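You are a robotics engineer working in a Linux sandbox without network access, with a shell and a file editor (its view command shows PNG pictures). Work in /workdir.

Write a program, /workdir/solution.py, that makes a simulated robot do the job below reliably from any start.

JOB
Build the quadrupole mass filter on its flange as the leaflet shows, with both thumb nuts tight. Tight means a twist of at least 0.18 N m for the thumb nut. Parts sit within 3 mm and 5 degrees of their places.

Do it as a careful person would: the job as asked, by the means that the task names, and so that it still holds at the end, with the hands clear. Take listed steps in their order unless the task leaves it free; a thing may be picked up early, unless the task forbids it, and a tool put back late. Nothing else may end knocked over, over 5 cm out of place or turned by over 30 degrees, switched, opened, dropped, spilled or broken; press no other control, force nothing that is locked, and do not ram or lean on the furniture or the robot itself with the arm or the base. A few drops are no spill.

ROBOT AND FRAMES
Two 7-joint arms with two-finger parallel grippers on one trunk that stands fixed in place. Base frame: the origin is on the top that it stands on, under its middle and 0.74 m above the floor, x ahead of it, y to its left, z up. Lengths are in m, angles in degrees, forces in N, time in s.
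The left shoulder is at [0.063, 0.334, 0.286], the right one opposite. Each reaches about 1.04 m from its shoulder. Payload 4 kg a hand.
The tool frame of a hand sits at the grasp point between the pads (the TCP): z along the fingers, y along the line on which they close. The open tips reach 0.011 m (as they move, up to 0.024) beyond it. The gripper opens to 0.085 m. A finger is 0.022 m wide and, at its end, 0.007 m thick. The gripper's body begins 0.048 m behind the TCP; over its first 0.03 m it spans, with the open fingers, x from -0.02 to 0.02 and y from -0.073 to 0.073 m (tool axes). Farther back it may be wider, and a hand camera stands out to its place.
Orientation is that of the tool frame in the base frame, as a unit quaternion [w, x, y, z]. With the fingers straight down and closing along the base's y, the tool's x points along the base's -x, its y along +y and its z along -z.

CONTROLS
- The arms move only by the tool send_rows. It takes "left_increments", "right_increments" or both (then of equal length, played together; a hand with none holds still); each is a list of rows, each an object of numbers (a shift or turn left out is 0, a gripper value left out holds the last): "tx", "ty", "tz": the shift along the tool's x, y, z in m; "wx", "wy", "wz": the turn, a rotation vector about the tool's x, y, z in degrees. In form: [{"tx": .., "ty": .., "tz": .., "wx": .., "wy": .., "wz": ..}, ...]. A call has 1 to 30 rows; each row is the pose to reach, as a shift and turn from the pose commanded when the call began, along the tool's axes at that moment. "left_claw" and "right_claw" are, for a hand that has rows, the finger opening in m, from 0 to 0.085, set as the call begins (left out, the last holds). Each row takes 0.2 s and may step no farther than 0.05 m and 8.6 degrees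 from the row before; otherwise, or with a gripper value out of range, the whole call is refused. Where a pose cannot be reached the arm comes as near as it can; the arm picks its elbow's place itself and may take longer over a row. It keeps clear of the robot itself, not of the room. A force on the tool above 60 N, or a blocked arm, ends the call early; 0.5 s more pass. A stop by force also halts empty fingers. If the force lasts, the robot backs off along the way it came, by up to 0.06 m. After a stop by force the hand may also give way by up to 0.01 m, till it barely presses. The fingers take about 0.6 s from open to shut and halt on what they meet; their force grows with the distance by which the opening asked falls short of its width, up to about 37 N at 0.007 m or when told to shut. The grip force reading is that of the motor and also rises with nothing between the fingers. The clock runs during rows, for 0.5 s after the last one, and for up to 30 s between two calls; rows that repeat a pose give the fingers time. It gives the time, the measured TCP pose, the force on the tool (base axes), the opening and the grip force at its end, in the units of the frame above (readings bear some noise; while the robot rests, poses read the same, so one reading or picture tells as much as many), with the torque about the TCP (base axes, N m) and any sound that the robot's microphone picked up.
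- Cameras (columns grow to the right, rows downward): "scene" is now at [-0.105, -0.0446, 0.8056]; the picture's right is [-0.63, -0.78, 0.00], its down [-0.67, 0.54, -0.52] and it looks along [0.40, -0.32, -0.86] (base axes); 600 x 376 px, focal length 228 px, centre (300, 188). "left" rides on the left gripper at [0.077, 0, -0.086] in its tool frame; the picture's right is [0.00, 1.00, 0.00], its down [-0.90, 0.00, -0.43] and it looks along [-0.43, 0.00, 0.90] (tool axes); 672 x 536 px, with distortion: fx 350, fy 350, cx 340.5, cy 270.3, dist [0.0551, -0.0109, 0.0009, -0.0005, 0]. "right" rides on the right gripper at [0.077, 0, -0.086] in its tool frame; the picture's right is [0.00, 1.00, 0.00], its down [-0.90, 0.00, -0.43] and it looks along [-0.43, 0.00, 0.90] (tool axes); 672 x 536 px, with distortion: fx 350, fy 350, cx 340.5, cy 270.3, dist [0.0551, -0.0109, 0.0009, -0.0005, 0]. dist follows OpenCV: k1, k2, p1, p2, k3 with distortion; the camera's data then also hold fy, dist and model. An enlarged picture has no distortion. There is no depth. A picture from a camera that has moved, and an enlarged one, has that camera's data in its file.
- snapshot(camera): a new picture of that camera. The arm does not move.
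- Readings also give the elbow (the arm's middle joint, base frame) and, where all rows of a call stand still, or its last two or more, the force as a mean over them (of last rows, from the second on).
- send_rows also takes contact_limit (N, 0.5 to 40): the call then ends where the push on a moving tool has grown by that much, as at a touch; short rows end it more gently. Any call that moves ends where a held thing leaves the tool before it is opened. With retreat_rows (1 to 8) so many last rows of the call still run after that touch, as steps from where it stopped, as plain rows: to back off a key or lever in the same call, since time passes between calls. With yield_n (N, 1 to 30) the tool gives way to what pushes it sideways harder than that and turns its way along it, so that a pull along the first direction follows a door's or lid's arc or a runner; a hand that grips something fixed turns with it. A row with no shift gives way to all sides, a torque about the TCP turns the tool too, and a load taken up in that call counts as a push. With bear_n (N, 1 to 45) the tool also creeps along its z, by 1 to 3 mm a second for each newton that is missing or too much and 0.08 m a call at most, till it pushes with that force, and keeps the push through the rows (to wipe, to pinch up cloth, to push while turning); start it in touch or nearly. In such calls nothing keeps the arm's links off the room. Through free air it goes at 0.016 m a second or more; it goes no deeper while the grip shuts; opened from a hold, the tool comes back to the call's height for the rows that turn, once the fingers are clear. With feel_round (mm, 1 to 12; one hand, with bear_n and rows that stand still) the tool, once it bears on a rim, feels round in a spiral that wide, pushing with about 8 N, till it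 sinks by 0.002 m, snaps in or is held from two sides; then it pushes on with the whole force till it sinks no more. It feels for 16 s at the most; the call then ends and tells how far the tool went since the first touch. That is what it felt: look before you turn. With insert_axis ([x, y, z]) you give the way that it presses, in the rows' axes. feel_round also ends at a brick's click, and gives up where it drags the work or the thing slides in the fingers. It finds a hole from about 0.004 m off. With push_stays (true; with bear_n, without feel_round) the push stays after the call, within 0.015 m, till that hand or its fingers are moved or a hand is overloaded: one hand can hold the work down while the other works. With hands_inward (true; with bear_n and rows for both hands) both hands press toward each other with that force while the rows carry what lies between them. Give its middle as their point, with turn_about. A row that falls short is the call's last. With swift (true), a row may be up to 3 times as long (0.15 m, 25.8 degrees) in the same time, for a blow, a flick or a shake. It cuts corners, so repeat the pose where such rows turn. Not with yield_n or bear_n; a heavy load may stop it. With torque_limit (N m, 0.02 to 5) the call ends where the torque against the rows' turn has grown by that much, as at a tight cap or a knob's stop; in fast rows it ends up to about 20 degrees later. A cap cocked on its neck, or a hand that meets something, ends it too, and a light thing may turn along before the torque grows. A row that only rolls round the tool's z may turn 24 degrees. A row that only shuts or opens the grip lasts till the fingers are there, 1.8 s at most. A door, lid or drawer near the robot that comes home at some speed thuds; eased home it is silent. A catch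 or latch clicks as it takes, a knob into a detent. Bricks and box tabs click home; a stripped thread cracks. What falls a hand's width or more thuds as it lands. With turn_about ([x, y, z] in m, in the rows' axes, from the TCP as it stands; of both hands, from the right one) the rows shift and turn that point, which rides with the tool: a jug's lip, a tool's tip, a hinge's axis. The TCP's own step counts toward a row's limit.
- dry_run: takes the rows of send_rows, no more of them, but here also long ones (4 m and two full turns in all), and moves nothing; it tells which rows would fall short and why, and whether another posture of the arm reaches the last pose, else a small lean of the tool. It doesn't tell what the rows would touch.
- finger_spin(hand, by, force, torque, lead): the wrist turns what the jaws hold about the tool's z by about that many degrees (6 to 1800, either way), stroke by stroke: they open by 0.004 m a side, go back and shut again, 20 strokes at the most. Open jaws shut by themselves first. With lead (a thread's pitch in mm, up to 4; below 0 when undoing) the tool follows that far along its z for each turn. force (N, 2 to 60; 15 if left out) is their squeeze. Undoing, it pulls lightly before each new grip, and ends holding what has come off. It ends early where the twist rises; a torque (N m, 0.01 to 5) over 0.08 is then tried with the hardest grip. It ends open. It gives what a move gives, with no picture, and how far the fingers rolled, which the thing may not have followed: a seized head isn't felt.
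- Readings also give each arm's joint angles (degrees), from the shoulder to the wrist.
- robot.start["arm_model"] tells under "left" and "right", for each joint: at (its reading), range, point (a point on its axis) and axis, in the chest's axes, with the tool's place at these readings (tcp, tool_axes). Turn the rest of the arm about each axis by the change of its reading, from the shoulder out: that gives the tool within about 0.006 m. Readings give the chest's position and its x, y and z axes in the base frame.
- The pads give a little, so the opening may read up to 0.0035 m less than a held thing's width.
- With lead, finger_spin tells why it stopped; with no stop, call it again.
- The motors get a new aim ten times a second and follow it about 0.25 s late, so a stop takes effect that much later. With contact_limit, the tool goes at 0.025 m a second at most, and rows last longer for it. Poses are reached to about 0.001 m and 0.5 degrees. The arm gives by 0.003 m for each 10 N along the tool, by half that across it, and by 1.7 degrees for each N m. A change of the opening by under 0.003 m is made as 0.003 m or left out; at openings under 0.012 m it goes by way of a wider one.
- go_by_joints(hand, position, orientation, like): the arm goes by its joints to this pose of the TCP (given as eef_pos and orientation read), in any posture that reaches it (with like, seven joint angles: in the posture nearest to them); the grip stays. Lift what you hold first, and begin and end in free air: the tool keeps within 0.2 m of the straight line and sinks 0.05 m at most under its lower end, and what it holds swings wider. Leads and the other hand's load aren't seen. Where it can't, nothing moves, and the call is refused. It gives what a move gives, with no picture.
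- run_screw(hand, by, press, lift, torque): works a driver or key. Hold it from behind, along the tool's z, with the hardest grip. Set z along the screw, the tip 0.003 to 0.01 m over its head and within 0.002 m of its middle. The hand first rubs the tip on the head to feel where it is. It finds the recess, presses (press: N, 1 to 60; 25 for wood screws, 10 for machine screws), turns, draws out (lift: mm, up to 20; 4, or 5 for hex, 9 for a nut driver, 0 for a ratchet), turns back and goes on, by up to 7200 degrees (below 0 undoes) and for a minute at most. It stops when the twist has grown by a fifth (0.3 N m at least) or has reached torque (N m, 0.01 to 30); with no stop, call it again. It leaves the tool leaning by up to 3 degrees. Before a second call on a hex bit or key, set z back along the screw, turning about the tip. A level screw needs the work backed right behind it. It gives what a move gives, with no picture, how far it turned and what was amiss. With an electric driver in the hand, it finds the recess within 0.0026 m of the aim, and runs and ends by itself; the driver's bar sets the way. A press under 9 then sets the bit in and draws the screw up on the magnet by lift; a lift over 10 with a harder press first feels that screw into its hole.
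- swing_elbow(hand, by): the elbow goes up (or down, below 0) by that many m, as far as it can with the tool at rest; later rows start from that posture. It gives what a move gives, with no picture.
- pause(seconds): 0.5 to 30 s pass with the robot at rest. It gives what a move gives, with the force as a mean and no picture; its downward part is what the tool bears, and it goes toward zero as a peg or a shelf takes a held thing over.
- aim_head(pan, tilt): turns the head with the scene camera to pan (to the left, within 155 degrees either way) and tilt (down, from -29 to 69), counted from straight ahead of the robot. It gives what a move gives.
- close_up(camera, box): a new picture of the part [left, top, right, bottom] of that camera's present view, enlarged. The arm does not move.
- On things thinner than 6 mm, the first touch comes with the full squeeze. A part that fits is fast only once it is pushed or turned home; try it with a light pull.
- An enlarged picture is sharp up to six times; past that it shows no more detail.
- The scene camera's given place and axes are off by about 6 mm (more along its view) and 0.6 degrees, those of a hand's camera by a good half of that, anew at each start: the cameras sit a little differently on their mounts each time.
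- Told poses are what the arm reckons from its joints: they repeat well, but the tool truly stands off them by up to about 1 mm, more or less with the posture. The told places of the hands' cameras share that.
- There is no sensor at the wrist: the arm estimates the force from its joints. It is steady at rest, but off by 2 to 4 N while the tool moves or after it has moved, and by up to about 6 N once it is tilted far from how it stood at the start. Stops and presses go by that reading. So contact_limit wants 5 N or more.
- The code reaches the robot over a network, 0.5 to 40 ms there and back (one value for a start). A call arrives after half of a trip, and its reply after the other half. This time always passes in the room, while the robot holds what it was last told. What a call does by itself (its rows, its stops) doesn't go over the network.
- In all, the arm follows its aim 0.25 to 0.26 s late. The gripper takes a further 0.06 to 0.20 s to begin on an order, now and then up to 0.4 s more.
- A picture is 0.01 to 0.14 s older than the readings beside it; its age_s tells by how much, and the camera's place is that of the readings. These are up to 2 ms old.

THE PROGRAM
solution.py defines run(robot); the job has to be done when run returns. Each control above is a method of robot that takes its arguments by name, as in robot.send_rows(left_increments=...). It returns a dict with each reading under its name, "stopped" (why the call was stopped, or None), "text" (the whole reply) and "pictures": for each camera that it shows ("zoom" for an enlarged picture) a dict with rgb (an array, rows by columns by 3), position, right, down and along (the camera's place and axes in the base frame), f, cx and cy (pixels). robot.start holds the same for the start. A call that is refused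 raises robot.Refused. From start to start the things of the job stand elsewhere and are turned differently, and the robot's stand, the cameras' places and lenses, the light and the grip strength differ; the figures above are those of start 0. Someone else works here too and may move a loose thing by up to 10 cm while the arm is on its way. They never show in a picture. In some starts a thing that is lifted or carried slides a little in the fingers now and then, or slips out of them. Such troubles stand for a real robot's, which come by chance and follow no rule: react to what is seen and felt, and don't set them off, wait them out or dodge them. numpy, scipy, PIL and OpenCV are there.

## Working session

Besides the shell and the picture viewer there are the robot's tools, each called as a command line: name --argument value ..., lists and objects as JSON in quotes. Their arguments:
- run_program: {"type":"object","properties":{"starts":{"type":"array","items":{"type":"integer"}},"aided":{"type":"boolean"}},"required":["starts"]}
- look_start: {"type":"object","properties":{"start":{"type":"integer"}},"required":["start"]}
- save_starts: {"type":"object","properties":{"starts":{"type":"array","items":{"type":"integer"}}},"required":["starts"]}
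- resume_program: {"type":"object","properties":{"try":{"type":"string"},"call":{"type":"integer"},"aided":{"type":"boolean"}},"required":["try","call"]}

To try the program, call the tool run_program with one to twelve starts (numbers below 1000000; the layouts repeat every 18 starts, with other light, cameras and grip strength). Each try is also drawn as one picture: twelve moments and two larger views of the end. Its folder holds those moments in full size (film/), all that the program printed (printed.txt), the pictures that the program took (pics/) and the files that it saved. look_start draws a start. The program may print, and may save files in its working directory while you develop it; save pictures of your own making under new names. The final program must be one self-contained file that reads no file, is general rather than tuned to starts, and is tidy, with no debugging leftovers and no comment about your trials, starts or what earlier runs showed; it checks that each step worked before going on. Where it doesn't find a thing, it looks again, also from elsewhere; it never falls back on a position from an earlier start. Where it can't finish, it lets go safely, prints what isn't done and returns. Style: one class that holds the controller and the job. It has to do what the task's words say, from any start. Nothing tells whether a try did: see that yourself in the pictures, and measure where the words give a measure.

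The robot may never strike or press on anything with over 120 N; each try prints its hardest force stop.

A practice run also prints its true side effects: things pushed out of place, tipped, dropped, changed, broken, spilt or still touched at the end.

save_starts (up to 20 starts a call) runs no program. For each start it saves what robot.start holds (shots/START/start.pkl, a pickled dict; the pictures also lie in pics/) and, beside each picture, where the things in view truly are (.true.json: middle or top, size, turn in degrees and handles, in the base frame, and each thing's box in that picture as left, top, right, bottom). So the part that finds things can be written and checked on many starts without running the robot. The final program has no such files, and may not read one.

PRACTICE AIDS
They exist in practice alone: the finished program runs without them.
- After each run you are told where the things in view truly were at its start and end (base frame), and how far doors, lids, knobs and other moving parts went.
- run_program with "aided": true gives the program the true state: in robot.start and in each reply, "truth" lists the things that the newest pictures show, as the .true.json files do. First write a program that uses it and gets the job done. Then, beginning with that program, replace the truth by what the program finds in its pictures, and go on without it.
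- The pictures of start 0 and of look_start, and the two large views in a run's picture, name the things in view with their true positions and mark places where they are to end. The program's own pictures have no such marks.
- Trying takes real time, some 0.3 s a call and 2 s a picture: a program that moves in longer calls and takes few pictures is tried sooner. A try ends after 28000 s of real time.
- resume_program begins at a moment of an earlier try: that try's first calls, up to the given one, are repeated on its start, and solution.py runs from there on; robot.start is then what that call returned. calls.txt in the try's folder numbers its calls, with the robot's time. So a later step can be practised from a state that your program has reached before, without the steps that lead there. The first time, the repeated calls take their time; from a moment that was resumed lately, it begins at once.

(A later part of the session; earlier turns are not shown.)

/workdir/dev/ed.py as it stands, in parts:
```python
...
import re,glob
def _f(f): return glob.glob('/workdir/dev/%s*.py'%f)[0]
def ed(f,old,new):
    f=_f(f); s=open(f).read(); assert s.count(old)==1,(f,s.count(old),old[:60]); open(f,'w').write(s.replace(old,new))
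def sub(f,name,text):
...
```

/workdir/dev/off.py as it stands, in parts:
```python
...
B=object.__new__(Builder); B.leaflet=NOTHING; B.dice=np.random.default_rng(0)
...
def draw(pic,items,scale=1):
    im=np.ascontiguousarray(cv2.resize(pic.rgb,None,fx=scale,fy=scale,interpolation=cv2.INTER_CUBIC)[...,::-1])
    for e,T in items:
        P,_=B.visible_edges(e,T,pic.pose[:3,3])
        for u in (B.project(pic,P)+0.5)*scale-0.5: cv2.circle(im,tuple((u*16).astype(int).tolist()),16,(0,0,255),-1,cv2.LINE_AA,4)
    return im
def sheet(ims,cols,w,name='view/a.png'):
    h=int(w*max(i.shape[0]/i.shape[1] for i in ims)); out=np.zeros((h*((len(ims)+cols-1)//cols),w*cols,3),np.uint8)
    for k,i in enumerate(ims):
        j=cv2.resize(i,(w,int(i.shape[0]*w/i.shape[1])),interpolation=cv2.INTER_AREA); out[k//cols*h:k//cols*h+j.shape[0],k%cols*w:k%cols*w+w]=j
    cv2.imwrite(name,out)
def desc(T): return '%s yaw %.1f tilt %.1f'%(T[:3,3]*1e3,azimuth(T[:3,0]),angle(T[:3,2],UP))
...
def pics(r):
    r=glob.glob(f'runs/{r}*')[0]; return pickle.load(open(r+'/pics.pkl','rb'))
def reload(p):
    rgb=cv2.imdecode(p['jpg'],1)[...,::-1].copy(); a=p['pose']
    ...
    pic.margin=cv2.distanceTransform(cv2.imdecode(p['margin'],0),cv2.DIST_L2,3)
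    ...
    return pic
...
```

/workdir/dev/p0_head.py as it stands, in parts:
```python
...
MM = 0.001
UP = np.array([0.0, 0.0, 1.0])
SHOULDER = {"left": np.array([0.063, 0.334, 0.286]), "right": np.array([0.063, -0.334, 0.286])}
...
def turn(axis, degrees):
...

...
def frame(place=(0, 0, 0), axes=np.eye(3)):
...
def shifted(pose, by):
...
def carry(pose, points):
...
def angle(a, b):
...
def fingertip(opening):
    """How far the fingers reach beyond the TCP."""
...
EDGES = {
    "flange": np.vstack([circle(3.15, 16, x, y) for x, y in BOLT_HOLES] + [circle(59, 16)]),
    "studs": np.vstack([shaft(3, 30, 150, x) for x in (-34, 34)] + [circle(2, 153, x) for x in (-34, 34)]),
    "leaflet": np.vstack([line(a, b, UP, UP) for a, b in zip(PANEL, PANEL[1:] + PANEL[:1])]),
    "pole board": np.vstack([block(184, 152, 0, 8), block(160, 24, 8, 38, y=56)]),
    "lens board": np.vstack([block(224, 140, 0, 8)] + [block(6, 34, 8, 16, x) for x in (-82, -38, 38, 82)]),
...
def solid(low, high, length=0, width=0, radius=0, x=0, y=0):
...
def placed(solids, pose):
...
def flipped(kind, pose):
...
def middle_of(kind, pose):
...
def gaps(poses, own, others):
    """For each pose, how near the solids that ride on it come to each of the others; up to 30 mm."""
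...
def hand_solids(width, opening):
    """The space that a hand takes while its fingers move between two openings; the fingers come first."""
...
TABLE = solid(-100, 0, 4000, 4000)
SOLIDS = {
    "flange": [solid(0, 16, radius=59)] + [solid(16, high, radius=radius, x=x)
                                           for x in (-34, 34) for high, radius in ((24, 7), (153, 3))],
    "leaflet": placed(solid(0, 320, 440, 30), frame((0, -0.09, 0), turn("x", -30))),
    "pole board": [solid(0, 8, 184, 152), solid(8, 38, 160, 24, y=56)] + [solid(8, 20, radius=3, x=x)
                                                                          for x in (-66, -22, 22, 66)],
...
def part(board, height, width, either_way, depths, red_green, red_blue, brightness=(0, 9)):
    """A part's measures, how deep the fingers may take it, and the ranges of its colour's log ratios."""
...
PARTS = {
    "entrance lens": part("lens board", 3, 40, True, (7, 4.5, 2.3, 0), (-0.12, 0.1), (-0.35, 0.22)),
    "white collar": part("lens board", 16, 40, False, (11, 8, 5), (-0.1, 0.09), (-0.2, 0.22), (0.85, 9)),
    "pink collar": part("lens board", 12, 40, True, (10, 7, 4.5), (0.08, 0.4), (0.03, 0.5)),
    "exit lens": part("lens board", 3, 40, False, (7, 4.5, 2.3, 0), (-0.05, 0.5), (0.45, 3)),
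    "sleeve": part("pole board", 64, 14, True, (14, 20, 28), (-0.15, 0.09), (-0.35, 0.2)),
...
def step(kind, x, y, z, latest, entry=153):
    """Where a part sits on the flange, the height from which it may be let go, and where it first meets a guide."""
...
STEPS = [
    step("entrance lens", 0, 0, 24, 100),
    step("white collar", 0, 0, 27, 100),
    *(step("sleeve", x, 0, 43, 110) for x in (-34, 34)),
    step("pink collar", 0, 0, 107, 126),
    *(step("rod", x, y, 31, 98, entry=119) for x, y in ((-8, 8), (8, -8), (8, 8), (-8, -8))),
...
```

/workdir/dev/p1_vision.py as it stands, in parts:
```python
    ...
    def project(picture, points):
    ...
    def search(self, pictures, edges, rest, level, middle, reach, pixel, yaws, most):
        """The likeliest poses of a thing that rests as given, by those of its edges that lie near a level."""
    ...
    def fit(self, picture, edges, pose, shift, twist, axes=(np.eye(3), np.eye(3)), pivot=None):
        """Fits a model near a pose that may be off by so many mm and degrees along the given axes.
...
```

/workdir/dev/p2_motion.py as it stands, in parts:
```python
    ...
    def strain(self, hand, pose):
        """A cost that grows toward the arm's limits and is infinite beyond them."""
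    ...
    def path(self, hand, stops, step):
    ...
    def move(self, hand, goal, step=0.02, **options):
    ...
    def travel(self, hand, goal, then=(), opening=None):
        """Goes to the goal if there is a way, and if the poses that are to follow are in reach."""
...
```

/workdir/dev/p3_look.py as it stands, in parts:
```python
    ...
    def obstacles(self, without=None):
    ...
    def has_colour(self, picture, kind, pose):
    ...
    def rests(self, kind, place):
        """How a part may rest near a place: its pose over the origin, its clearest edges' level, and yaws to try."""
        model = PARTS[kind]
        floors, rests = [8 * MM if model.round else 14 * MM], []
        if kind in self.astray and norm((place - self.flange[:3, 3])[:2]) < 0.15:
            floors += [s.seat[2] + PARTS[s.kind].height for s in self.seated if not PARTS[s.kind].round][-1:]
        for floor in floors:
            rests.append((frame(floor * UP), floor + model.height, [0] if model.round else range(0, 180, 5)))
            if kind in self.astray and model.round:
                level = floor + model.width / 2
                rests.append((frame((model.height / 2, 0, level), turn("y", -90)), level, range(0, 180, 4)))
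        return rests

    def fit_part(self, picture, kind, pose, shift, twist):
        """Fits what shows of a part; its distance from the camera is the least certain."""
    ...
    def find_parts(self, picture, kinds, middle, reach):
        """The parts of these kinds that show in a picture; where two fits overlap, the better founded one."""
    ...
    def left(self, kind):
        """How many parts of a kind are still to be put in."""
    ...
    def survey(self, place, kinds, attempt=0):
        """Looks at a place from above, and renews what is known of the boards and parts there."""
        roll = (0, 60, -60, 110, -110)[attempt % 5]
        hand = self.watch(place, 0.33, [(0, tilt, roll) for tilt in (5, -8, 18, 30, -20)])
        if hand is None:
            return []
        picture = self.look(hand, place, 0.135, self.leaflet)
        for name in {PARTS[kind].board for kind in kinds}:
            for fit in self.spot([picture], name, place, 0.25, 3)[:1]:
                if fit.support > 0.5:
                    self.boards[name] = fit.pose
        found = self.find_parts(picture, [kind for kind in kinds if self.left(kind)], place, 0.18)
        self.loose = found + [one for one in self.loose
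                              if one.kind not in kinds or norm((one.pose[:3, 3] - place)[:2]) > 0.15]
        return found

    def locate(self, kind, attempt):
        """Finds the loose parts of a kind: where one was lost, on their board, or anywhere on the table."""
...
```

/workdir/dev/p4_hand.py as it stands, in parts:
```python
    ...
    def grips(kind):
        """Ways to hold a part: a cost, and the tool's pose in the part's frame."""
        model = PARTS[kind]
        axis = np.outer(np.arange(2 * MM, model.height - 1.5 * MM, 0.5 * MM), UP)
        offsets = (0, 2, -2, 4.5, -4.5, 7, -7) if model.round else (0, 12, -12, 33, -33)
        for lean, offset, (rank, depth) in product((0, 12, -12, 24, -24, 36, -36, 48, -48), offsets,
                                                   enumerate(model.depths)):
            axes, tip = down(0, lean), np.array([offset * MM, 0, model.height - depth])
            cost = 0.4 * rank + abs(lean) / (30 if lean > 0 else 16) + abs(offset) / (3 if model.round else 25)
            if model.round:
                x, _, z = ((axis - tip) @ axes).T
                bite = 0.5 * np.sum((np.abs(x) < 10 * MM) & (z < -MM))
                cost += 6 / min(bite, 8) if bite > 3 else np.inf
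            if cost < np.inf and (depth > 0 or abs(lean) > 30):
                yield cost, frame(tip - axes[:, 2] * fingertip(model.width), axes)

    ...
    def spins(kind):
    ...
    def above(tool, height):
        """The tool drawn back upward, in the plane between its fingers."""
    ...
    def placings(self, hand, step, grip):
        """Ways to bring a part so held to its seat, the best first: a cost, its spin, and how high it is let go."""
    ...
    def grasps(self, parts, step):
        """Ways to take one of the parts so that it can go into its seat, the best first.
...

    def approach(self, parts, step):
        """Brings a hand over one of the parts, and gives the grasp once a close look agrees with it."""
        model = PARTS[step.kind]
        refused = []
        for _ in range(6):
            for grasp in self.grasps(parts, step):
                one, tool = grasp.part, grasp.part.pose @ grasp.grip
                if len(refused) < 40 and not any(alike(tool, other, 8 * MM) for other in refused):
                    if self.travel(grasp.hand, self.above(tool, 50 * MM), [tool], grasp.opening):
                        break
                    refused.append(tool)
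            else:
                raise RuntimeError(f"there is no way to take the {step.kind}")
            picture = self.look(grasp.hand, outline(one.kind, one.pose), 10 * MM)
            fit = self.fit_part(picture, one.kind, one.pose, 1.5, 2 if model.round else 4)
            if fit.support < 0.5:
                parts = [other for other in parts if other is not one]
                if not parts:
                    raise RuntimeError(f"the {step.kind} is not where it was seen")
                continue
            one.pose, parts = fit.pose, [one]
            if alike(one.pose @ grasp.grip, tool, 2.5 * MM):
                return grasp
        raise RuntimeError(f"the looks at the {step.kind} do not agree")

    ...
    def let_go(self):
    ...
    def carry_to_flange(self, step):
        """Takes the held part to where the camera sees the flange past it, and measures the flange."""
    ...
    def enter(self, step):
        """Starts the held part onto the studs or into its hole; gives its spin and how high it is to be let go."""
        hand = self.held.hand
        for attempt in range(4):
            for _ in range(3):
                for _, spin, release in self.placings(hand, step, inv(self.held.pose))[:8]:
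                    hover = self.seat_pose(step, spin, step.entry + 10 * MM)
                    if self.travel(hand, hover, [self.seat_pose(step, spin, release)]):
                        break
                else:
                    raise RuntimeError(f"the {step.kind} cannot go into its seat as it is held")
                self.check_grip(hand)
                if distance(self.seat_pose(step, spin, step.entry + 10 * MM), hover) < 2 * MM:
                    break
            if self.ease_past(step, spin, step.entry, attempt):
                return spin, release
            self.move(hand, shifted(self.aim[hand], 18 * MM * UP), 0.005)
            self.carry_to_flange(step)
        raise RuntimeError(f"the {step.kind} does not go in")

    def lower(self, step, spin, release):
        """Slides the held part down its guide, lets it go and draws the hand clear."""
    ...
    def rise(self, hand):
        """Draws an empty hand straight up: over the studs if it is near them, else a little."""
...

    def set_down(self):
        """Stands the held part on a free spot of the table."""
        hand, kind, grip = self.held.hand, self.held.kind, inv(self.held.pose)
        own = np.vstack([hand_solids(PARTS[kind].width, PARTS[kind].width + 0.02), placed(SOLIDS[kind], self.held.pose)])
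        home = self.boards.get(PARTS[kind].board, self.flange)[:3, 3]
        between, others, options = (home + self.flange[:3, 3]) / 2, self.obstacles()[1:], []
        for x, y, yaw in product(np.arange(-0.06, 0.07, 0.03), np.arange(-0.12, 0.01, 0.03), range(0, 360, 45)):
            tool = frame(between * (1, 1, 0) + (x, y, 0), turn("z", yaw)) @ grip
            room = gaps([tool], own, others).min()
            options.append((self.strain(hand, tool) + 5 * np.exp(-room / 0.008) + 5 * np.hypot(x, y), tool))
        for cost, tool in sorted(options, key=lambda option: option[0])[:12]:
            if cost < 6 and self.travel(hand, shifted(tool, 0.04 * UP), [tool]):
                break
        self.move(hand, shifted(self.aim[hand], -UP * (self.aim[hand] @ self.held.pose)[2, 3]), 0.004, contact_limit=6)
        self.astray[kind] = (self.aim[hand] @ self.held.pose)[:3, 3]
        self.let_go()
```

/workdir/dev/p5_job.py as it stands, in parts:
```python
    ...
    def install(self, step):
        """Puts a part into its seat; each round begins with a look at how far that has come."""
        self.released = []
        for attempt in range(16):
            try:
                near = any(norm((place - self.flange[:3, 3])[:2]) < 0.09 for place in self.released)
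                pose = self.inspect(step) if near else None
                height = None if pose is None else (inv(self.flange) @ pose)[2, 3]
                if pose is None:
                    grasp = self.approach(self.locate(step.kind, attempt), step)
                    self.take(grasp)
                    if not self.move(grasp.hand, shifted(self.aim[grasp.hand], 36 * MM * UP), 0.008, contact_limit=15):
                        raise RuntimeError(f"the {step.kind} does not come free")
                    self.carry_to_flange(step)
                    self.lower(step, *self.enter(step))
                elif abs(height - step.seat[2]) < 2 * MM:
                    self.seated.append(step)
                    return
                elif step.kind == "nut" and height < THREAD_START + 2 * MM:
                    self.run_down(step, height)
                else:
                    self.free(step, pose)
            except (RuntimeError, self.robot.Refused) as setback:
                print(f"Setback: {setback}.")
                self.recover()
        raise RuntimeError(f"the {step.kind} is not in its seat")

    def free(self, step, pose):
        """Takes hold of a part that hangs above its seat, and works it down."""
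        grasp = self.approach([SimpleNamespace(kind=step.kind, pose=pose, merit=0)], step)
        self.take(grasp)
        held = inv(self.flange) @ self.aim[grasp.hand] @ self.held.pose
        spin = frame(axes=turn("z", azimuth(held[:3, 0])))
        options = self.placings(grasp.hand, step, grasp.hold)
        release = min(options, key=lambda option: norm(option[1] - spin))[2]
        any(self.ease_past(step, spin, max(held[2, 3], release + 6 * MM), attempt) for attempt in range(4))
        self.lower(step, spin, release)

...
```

View /workdir/view/a.png

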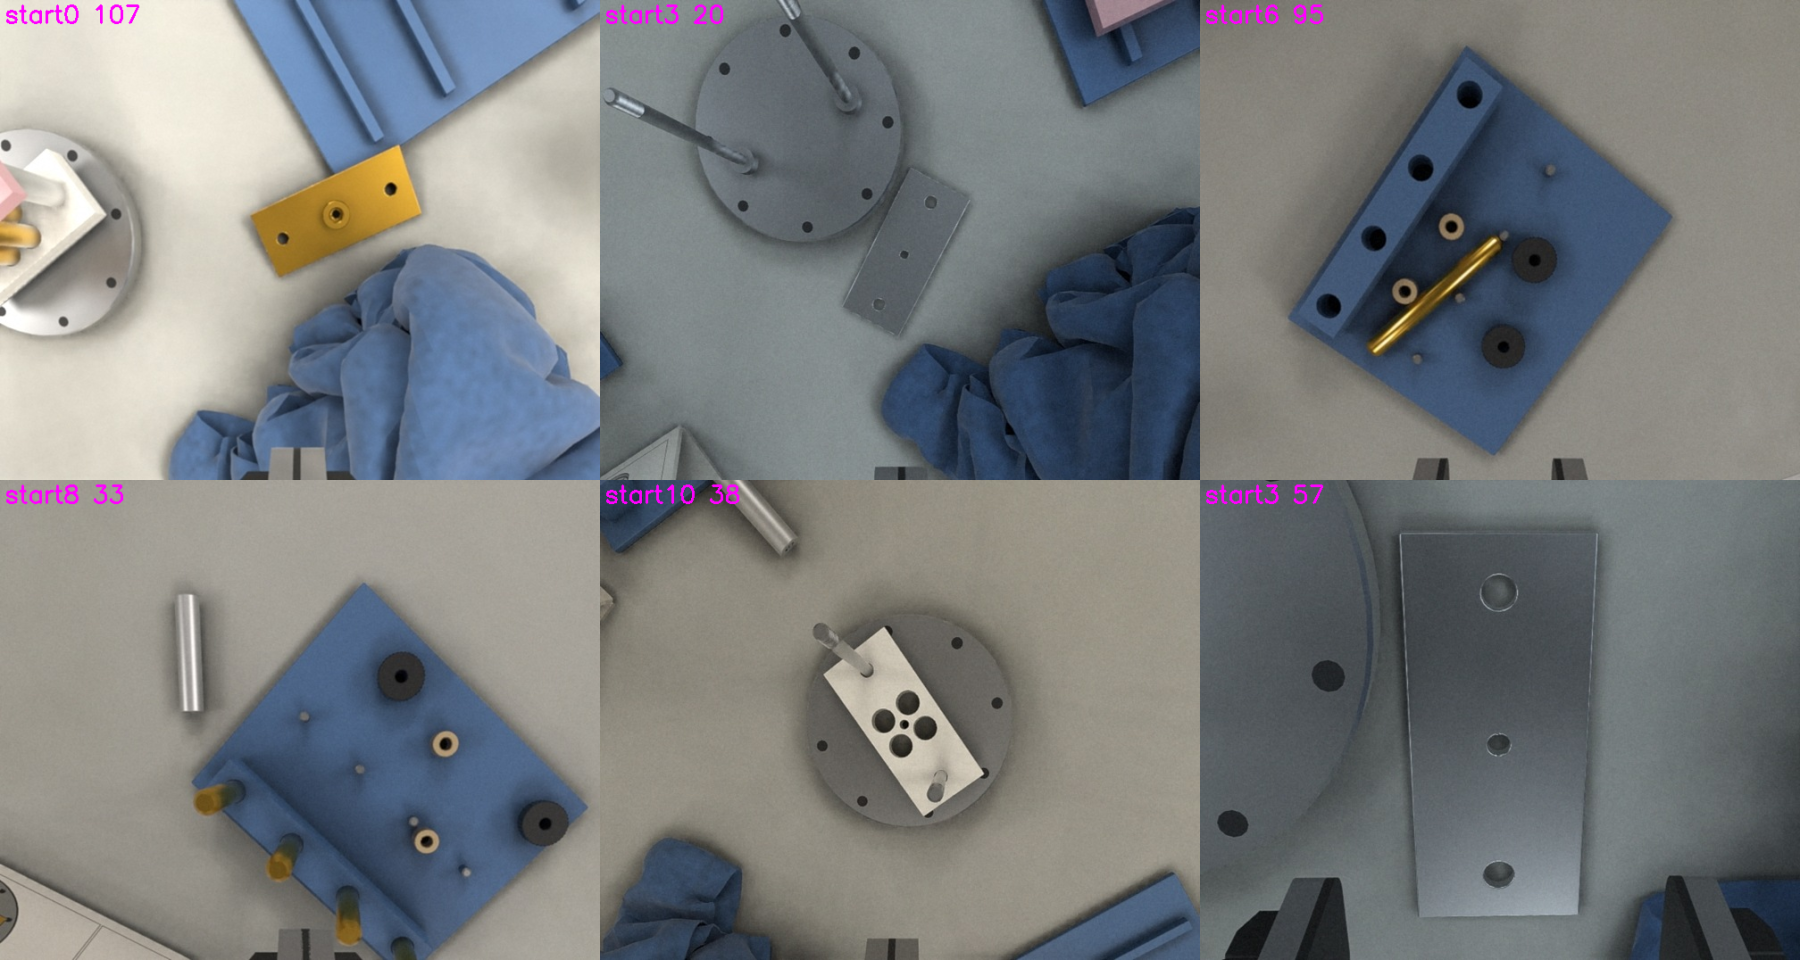

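```bash
cd /workdir; cp -r dev /tmp/dev_before_reloc; cat dev/ed.py; cat > /tmp/e.py <<'E'
import sys; sys.path.insert(0,'/workdir/dev'); from ed import *
ed('p4','''        for lean, offset, (rank, depth) in product((0, 12, -12, 24, -24, 36, -36, 48, -48), offsets,
                                                   enumerate(model.depths)):''','''        leans = (0, 12, -12, 24, -24, 36, -36, 48, -48) + (60, -60, 72, -72, 90) * model.round
        for lean, offset, (rank, depth) in product(leans, offsets, enumerate(model.depths)):''')
sub('p4','grasps','''    def grasps(self, parts, step, detour):
        """Ways to take one of the parts, the best first.

        A grasp is direct if the part can go into its seat as it is held; the others cost the detour on top.
        Each way is worked out only when it is the cheapest that is left: first its hand, then its opening.
        """
        model, queue, onward, order = PARTS[step.kind], [], {}, count()

        def offer(cost, **details):
            if cost < np.inf:
                heappush(queue, (cost, next(order), SimpleNamespace(**details)))

        same, over = np.eye(4), flipped(step.kind, np.eye(4))
        for one, (cost, hold) in product(parts, self.grips(step.kind)):
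            lever = abs(carry(hold, fingertip(model.width) * UP)[2] - model.height / 2) * norm(one.pose[:2, 2])
            cost += 120 * lever - one.merit
            if one.pose[2, 2] > -0.5:
                offer(cost, part=one, end=same, hold=hold)
            if one.pose[2, 2] < 0.5:
                offer(cost, part=one, end=over if model.either_way else same, hold=hold if model.either_way else over @ hold)
        while queue:
            cost, _, grasp = heappop(queue)
            if hasattr(grasp, "opening"):
                yield grasp
            elif hasattr(grasp, "hand"):
                key = grasp.hand, id(grasp.hold)
                tools = [self.above(grasp.part.pose @ grasp.grip, height * MM) for height in (0, 7, 16, 30, 50)]
                for play, extra in ((12 * MM, 0), (6 * MM, 0.7)):
                    own = hand_solids(model.width, model.width + play)
                    gap = gaps(tools, own, self.obstacles(grasp.part)).min(0)
                    if gap.min() > 0 and self.strain(grasp.hand, tools[-1]) < np.inf:
                        if key not in onward:
                            onward[key] = (self.placings(grasp.hand, step, grasp.hold) or [[np.inf]])[0][0]
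                        direct = grasp.square and onward[key] < detour
                        extra += 1.5 * np.exp(-gap / (2 * MM)).sum() + (onward[key] if direct else detour)
                        offer(cost + extra, opening=model.width + play, direct=direct, **vars(grasp))
            else:
                for spin, hand in product(self.spins(step.kind), SHOULDER):
                    grip = grasp.end @ spin @ grasp.hold
                    tool = grasp.part.pose @ grip
                    if tool[2, 2] < -0.55:
                        extra = self.strain(hand, tool) + 0.5 * (hand in self.parked) + 2 * abs(tool[2, 1])
                        offer(cost + extra, hand=hand, grip=grip, square=True, **vars(grasp))
                        if not model.round and abs(tool[2, 1]) > 0.05:
                            tip = frame(fingertip(model.width) * UP)
                            level = tip @ frame(axes=turn("x", np.degrees(np.arctan(-tool[2, 1] / tool[2, 2])))) @ inv(tip)
                            offer(cost + extra, hand=hand, grip=grip @ level, square=False, **vars(grasp))
''')
ed('p4','def approach(self, parts, step):','def approach(self, parts, step, detour):')
ed('p4','''            for grasp in self.grasps(parts, step):''','''            for grasp in self.grasps(parts, step, detour):''')
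ed('p4','len(refused) < 40','len(refused) < 100')
sub('p4','set_down','''    def free_spots(self):
        """Poses on the table for the held part, the best first: upright, lying, or about to tip upright."""
        hand, kind, grip = self.held.hand, self.held.kind, inv(self.held.pose)
        model, others, options = PARTS[kind], self.obstacles()[1:], []
        own = np.vstack([hand_solids(model.width, model.width + 10 * MM), placed(SOLIDS[kind], self.held.pose)])
        for tilt in (0, 90, -90) if model.either_way else (0, 40, -40, 60, -60):
            rest = frame(axes=turn("y", tilt)) @ frame(-model.height / 2 * UP)
            level, sunk = (-gaps([rest @ grip], solids, TABLE[None]).min() for solids in (own, own[-1:]))
            lean = angle((rest @ grip)[:3, 2], -UP)
            for x, y, yaw in product(np.arange(-0.18, 0.19, 0.03), np.arange(-0.12, 0.04, 0.03), range(0, 360, 30)):
                pose = frame(self.flange[:3, 3] * (1, 1, 0) + (x, y, level), turn("z", yaw)) @ rest
                cost = self.strain(hand, pose @ grip) + abs(tilt) / 40 + (lean / 50) ** 2 + 150 * (level - sunk)
                if cost < np.inf and lean < 80:
                    reach = np.vstack([own, placed(solid(0, 10, radius=55), frame(grip[:3, 3] * 0) @ inv(pose @ grip) @ frame(middle_of(kind, pose)))])
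                    room = gaps([pose @ grip], own, others).min()
                    options.append((cost + 10 * np.exp(-room / 0.012) + 3 * np.hypot(x, y), pose))
        return [pose for _, pose in sorted(options, key=lambda option: option[0])]

    def set_down(self):
        """Puts the held part on a free spot of the table, from where it can be taken anew."""
        hand, kind, grip = self.held.hand, self.held.kind, inv(self.held.pose)
        for pose in self.free_spots()[:40]:
            if self.travel(hand, shifted(pose @ grip, 0.04 * UP), [pose @ grip]):
                break
        self.move(hand, shifted(self.aim[hand], -UP * (self.aim[hand] @ self.held.pose)[2, 3]), 0.004, contact_limit=6)
        self.astray[kind] = (self.aim[hand] @ self.held.pose)[:3, 3]
        self.let_go()
''')
E
python3 /tmp/e.py
```

```text
"""ed(file, old, new): exact single replacement; sub(file, name, text): replaces a whole method."""
import re,glob
def _f(f): return glob.glob('/workdir/dev/%s*.py'%f)[0]
def ed(f,old,new):
    f=_f(f); s=open(f).read(); assert s.count(old)==1,(f,s.count(old),old[:60]); open(f,'w').write(s.replace(old,new))
def sub(f,name,text):
    f=_f(f); s=open(f).read()
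    m=re.search(r'(    @staticmethod\n)?    def %s\(.*?(?=\n    @staticmethod|\n    def |\n\n\ndef |\Z)'%name,s,re.S); assert m,name
    body=text.strip('\n')+'\n' if text.strip() else ''
    tail=s[m.end():]
    if tail.startswith('\n\n\ndef'): body=body.rstrip('\n')
    if not body: tail=tail[1:]
    open(f,'w').write(s[:m.start()]+body+tail)
```

```bash
cd /workdir; cat > /tmp/e.py <<'E'
import sys; sys.path.insert(0,'/workdir/dev'); from ed import *
sub('p4','free_spots','''    def free_spots(self):
        """Poses on the table for the held part, the best first: upright, lying, or about to tip upright."""
        hand, kind, grip = self.held.hand, self.held.kind, inv(self.held.pose)
        model, others, options = PARTS[kind], self.obstacles()[1:], []
        own = np.vstack([hand_solids(model.width, model.width + 10 * MM), placed(SOLIDS[kind], self.held.pose)])
        spots = [frame(self.flange[:3, 3] * (1, 1, 0) + (x, y, 0))
                 for x, y in product(np.arange(-0.18, 0.19, 0.03), np.arange(-0.12, 0.04, 0.03))]
        crowding = -gaps(spots, solid(0, 100, radius=50)[None], others).min(1) / 0.02 + self.dice.random(len(spots))
        for tilt in (0, 90, -90) if model.either_way else (0, 40, -40, 60, -60):
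            rest = frame(axes=turn("y", tilt)) @ frame(-model.height / 2 * UP)
            sunk = gaps([rest @ grip], own, TABLE[None]).min()
            fall = gaps([rest], np.array(SOLIDS[kind]), TABLE[None]).min() - sunk
            lean = angle((rest @ grip)[:3, 2], -UP)
            for i, yaw in product(np.argsort(crowding)[:12], range(0, 360, 30)):
                pose = spots[i] @ frame(-sunk * UP, turn("z", yaw)) @ rest
                cost = crowding[i] + self.strain(hand, pose @ grip) + abs(tilt) / 30 + (lean / 50) ** 2 + 150 * fall
                if cost < np.inf and lean < 80 and gaps([pose @ grip], own, others).min() > 8 * MM:
                    options.append((cost, pose))
        return [pose for _, pose in sorted(options, key=lambda option: option[0])]
''')
sub('p4','set_down','''    def set_down(self):
        """Puts the held part on a free spot of the table, from where it can be taken anew."""
        hand, kind, grip = self.held.hand, self.held.kind, inv(self.held.pose)
        for pose in self.free_spots()[:60]:
            if self.travel(hand, shifted(pose @ grip, 30 * MM * UP), [pose @ grip]):
                self.move(hand, shifted(pose @ grip, -2 * MM * UP), 0.004, contact_limit=6)
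                break
        else:
            self.move(hand, shifted(self.aim[hand], -self.aim[hand][2, 3] * UP), 0.004, contact_limit=6)
        self.let_go()
        self.astray[kind] = self.released.pop()
        self.rise(hand)
''')
ed('p5','''                    grasp = self.approach(self.locate(step.kind, attempt), step)
''','''                    grasp = self.approach(self.locate(step.kind, attempt), step, detour=9)
''')
ed('p5','''                    self.carry_to_flange(step)
                    self.lower(step, *self.enter(step))
''','''                    if grasp.direct:
                        self.carry_to_flange(step)
                        self.lower(step, *self.enter(step))
                    else:
                        self.set_down()
''')
ed('p5','merit=0)], step)','merit=0)], step, detour=np.inf)')
ed('p3','''        floors, rests = [8 * MM if model.round else 14 * MM], []
''','''        floors, rests = [8 * MM] if model.round else [14 * MM] + [0.0] * (kind in self.astray), []
''')
ed('p3','''                return found
        raise RuntimeError(f"no {kind} is to be seen")''','''                return [one for one in self.loose if one.kind == kind]
        raise RuntimeError(f"no {kind} is to be seen")''')
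E
python3 /tmp/e.py; cat > /tmp/a.py <<'E'
exec(open('/workdir/dev/off.py').read())
B.parked={'left'}
for r,n,kind in (('022_start0',107,'exit lens'),('022_start3',20,'entrance lens'),('022_start3',29,'entrance lens'),('022_start3',38,'entrance lens'),('022_start6',95,'rod'),('022_start8',33,'sleeve'),('022_start10',38,'sleeve')):
    p=pics(r)[n]; pic=reload(p); t=time.time()
    place=np.r_[pic.pose[:2,3]+pic.pose[:2,2]*(pic.pose[2,3]-.03)/-pic.pose[2,2],.03]
    kinds=[k for k in PARTS if PARTS[k].board==PARTS[kind].board and B.left(k)]
    f=B.find_parts(pic,kinds,place,.18); B.loose=f
    f=[o for o in f if o.kind==kind]
    print(r,n,[(desc(o.pose),round(o.support,2)) for o in f],'%.1fs'%(time.time()-t)); t=time.time()
    st=STEPS[len(B.seated)]
    for k,g in zip(range(60),B.grasps(f[:1],st,9)):
        if k in(0,1,10,30,59):
            T=g.part.pose@g.grip
            print('   ',k,g.hand,'direct',g.direct,g.square,'lean %.0f'%angle(g.hold[:3,2],-UP),'tip',carry(g.hold,UP*fingertip(PARTS[kind].width))*1e3,'world',carry(T,UP*fingertip(PARTS[kind].width))*1e3,'tool %.0f'%angle(T[:3,2],-UP),'%.1fs'%(time.time()-t))
        if k==0:
            B.held=SimpleNamespace(kind=kind,hand=g.hand,pose=inv(g.hold)); t0=time.time(); s=B.free_spots(); print('      spots',len(s),[desc(x) for x in s[:2]],'%.1fs'%(time.time()-t0)); B.held=None
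E
python3 /tmp/a.py
```

```text
022_start0 107 [('[228.35 -93.4    4.38] yaw 167.7 tilt 8.8', np.float64(0.7))] 1.6s
    0 right direct True True lean 0 tip [-12.    0.    0.7] world [240.08 -95.85   5.29] tool 9 1.5s
      spots 251 ['[ 469.71 -309.61    0.  ] yaw 180.0 tilt 0.0', '[ 469.71 -309.61    0.  ] yaw -150.0 tilt 0.0'] 0.2s
    1 right direct True True lean 0 tip [12.   0.   0.7] world [240.08 -95.85   5.29] tool 9 1.8s
    10 left direct True True lean 0 tip [-33.    0.    0.7] world [ 260.59 -100.33    5.67] tool 9 2.4s
    30 left direct False False lean 0 tip [12.   0.   0.7] world [240.08 -95.85   5.29] tool 1 3.1s
    59 left direct False False lean 12 tip [-12.    0.    0.7] world [240.08 -95.85   5.29] tool 11 3.1s
022_start3 20 [('[ 355.01 -101.29   14.75] yaw 35.0 tilt 10.7', np.float64(0.59))] 2.0s
    0 right direct True True lean 0 tip [0.  0.  0.7] world [ 355.1  -101.2    15.44] tool 11 0.6s
      spots 113 ['[ 559.9  -190.09    0.  ] yaw -150.0 tilt 0.0', '[ 469.9  -310.09    0.  ] yaw 180.0 tilt 0.0'] 0.1s
    1 right direct True True lean 12 tip [-12.   0.  -4.] world [364.17 -95.06   8.64] tool 3 0.8s
    10 right direct True True lean 12 tip [-12.    0.    0.7] world [364.77 -94.43  13.26] tool 3 1.0s
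    30 right direct True True lean 0 tip [12.   0.   0.7] world [ 345.44 -107.97   17.61] tool 11 1.2s
    59 left direct True True lean 0 tip [-12.    0.    0.7] world [364.77 -94.43  13.26] tool 11 1.3s
022_start3 29 [('[ 356.99 -102.8     1.65] yaw 35.0 tilt 3.2', np.float64(0.77))] 2.1s
    0 right direct True True lean 0 tip [-12.    0.    0.7] world [366.83 -95.89   1.9 ] tool 3 0.8s
      spots 111 ['[ 529.73 -219.99    0.  ] yaw 180.0 tilt 0.0', '[ 529.73 -219.99    0.  ] yaw -150.0 tilt 0.0'] 0.1s
    1 right direct True True lean 0 tip [-12.    0.    0.7] world [366.83 -95.89   1.9 ] tool 3 0.8s
022_start3 38 [('[ 355.05 -101.34   13.71] yaw 35.1 tilt 10.4', np.float64(0.61))] 2.0s
    0 right direct True True lean 12 tip [-12.   0.  -4.] world [364.23 -95.08   7.66] tool 3 0.8s
      spots 142 ['[ 559.95 -190.17    6.29] yaw -150.0 tilt 0.0', '[ 559.95 -190.17    6.29] yaw 180.0 tilt 0.0'] 0.1s
    1 right direct True True lean 0 tip [0.  0.  0.7] world [ 355.14 -101.25   14.4 ] tool 10 0.9s
    10 right direct True True lean 0 tip [0.  0.  0.7] world [ 355.14 -101.25   14.4 ] tool 10 1.0s
    30 left direct True True lean 0 tip [-12.    0.    0.7] world [364.8  -94.45  12.28] tool 10 1.2s
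    59 right direct True True lean 0 tip [33.   0.  -1.5] world [ 328.31 -120.24   18.05] tool 10 1.3s
022_start6 95 [('[ 776.52 -193.83   13.18] yaw 20.5 tilt 89.8', np.float64(0.44))] 2.3s
022_start8 33 [('[ 768.4  -148.26    5.21] yaw 132.2 tilt 86.8', np.float64(0.69))] 3.7s
    0 right direct True True lean 90 tip [-2.  0. 36.] world [ 793.08 -174.54    5.29] tool 15 1.8s
      spots 70 ['[ 437.52 -310.27    7.  ] yaw 180.0 tilt 90.0', '[ 441.81 -326.27    7.  ] yaw -150.0 tilt 90.0'] 0.1s
    1 right direct True True lean 90 tip [-2.  0. 50.] world [ 802.5  -184.87    6.08] tool 15 2.0s
022_start10 38 [('[ 399.2  -201.72   49.37] yaw 1.8 tilt 88.8', np.float64(0.5)), ('[ 430.52 -176.63   50.43] yaw -178.4 tilt 90.7', np.float64(0.43))] 5.8s
    0 right direct True True lean 90 tip [-2.  0. 36.] world [ 371.16 -201.09   48.03] tool 15 3.5s
      spots 80 ['[ 438.74 -309.11    7.  ] yaw 180.0 tilt 90.0', '[ 443.03 -325.11    7.  ] yaw -150.0 tilt 90.0'] 0.1s
    1 right direct True True lean 90 tip [-2.  0. 36.] world [ 371.17 -200.61   48.23] tool 30 3.6s
```

```bash
cd /workdir; cat > /tmp/s.py <<'E'
import re,glob,numpy as np
from collections import defaultdict
D=defaultdict(list)
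for f in sorted(glob.glob('runs/02[0-9]*/dev.txt')):
    for l in open(f):
        if ' survey ' in l and 'TRUE' in l:
            a,b=l.split('TRUE'); tr=[np.array(x.split(),float) for x in re.findall(r'\[([-\d\s]+)\]',b)]
            for k,p,t,s in re.findall(r'(\w+) +\[([-\d\s]+)\] t(\d+) s([\d.]+)',a):
                p=np.array(p.split(),float); d=min([np.linalg.norm(p-x) for x in tr] or [99])
                D[k,'lying' if 45<int(t)<135 else 'up','true' if d<15 else 'PHANTOM'].append(float(s))
        m=re.search(r'approach \w+ (\w+).*? t([\d.]+) lean.*sup (.*) ERR \[(.*)\]',l)
        if m: D[m[1][:4],'lying' if 45<float(m[2])<135 else 'up','close'].append(float(m[3].split()[-1]))
for k in sorted(D): v=np.array(D[k]); print(k,len(v),np.percentile(v,[0,5,25,50,100]).round(2))
E
python3 /tmp/s.py; cat > /tmp/a.py <<'E'
exec(open('/workdir/dev/off.py').read())
ims=[]
for n in (20,38):
    p=pics('022_start3')[n]; pic=reload(p); kind='entrance lens'
    place=np.array([.353,-.11,.03])
    for rest,level,yaws in B.rests(kind,place):
        g=B.search([pic],EDGES[kind],rest,level,place,.18,.0015,yaws,40)
        print(level,[(desc(x),B.has_colour(pic,kind,x)) for x in g[:3]])
        for x in g[:1]:
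            for k in range(3):
                f=B.fit_part(pic,kind,x,2,10); print('   ',desc(f.pose),'%.2f %.2f %.1f'%(f.support,f.merit,f.evidence))
    T=frame((.357,-.103,0),turn('z',35.2)); f=B.fit(pic,EDGES[kind],T,(1,1,.2),(.1,.1,1)); print('true',desc(f.pose),'%.2f %.2f %.1f'%(f.support,f.merit,f.evidence))
    im=draw(pic,[(EDGES[kind],f.pose)],4); u=(B.project(pic,T[:3,3])*4).astype(int); ims.append(im[max(0,u[1]-480):u[1]+480,max(0,u[0]-400):u[0]+400])
    im=draw(pic,[],4); ims.append(im[max(0,u[1]-480):u[1]+480,max(0,u[0]-400):u[0]+400])
sheet(ims[:2],2,700)
E
python3 /tmp/a.py
```

```text
('entr', 'up', 'PHANTOM') 1 [0.66 0.66 0.66 0.66 0.66]
('entr', 'up', 'close') 33 [0.53 0.59 0.83 0.91 0.97]
('entr', 'up', 'true') 21 [0.61 0.61 0.67 0.72 0.94]
('exit', 'up', 'close') 19 [0.68 0.7  0.73 0.75 0.85]
('exit', 'up', 'true') 17 [0.73 0.73 0.74 0.75 0.88]
('nut', 'lying', 'PHANTOM') 2 [0.46 0.46 0.46 0.46 0.47]
('nut', 'up', 'close') 38 [0.58 0.66 0.71 0.76 0.85]
('nut', 'up', 'true') 8 [0.59 0.6  0.62 0.64 0.8 ]
('pink', 'up', 'close') 23 [0.9  0.91 0.96 0.97 0.98]
('pink', 'up', 'true') 4 [0.74 0.76 0.83 0.88 0.9 ]
('rod', 'lying', 'PHANTOM') 4 [0.43 0.44 0.48 0.5  0.51]
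('rod', 'lying', 'close') 4 [0.78 0.78 0.79 0.8  0.84]
('rod', 'lying', 'true') 12 [0.42 0.42 0.43 0.45 0.46]
('rod', 'up', 'PHANTOM') 3 [0.77 0.77 0.77 0.77 0.78]
('rod', 'up', 'close') 90 [0.56 0.84 0.88 0.9  0.97]
('rod', 'up', 'true') 30 [0.47 0.53 0.57 0.64 0.81]
('slee', 'lying', 'PHANTOM') 19 [0.48 0.49 0.51 0.53 0.7 ]
('slee', 'lying', 'close') 1 [0.91 0.91 0.91 0.91 0.91]
('slee', 'lying', 'true') 31 [0.53 0.55 0.62 0.65 0.87]
('slee', 'up', 'close') 46 [0.71 0.74 0.79 0.83 0.88]
('slee', 'up', 'true') 15 [0.54 0.55 0.59 0.62 0.77]
('spac', 'up', 'close') 41 [0.81 0.82 0.84 0.87 0.97]
('spac', 'up', 'true') 10 [0.6  0.63 0.67 0.69 0.74]
('whit', 'up', 'close') 27 [0.83 0.86 0.96 0.97 0.99]
('whit', 'up', 'true') 7 [0.75 0.8  0.92 0.93 0.97]
0.017 [('[ 356. -101.   14.] yaw 35.0 tilt 0.0', np.True_), ('[251. -38.  14.] yaw 0.0 tilt 0.0', np.False_), ('[ 329.  -120.5   14. ] yaw 35.0 tilt 0.0', np.True_)]
    [ 355.01 -101.29   14.76] yaw 35.1 tilt 10.7 0.59 0.67 33.0
    [ 357.14 -101.84    8.26] yaw 35.3 tilt 6.0 0.71 0.83 57.2
    [ 356.92 -102.26    2.72] yaw 35.3 tilt 5.6 0.74 0.84 61.0
0.003 [('[ 356.  -102.5    0. ] yaw 35.0 tilt 0.0', np.True_), ('[368.   4.   0.] yaw 70.0 tilt 0.0', np.False_), ('[248.  -36.5   0. ] yaw 0.0 tilt 0.0', np.False_)]
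    [ 357.11 -102.75    0.38] yaw 34.8 tilt 4.2 0.72 0.85 43.3
    [ 356.95 -102.39    0.27] yaw 35.4 tilt 3.3 0.75 0.88 57.3
    [ 356.96 -102.38    0.2 ] yaw 35.4 tilt 3.3 0.75 0.88 57.4
true [ 356.92 -102.48    0.  ] yaw 35.3 tilt 0.0 0.74 0.87 61.5
0.017 [('[ 356. -101.   14.] yaw 35.0 tilt 0.0', np.True_), ('[383. -83.  14.] yaw 35.0 tilt 0.0', np.True_), ('[ 329.  -120.5   14. ] yaw 35.0 tilt 0.0', np.True_)]
    [ 355.   -101.18   14.39] yaw 35.2 tilt 10.5 0.63 0.73 46.7
    [ 356.18 -102.68    6.2 ] yaw 34.9 tilt 3.2 0.67 0.77 49.7
    [ 355.06 -101.29   13.92] yaw 35.1 tilt 10.6 0.61 0.71 36.4
0.003 [('[ 356.  -102.5    0. ] yaw 35.0 tilt 0.0', np.True_), ('[384.5 -83.    0. ] yaw 35.0 tilt 0.0', np.True_), ('[ 329. -122.    0.] yaw 35.0 tilt 0.0', np.True_)]
    [ 357.68 -103.45   -2.06] yaw 35.2 tilt 13.4 0.78 0.91 59.1
    [ 357.66 -103.47   -1.73] yaw 35.2 tilt 14.0 0.80 0.93 61.2
    [ 357.21 -102.84    0.01] yaw 34.5 tilt 4.8 0.76 0.90 48.1
true [ 356.89 -102.49    0.  ] yaw 35.2 tilt 0.0 0.73 0.87 60.7
```

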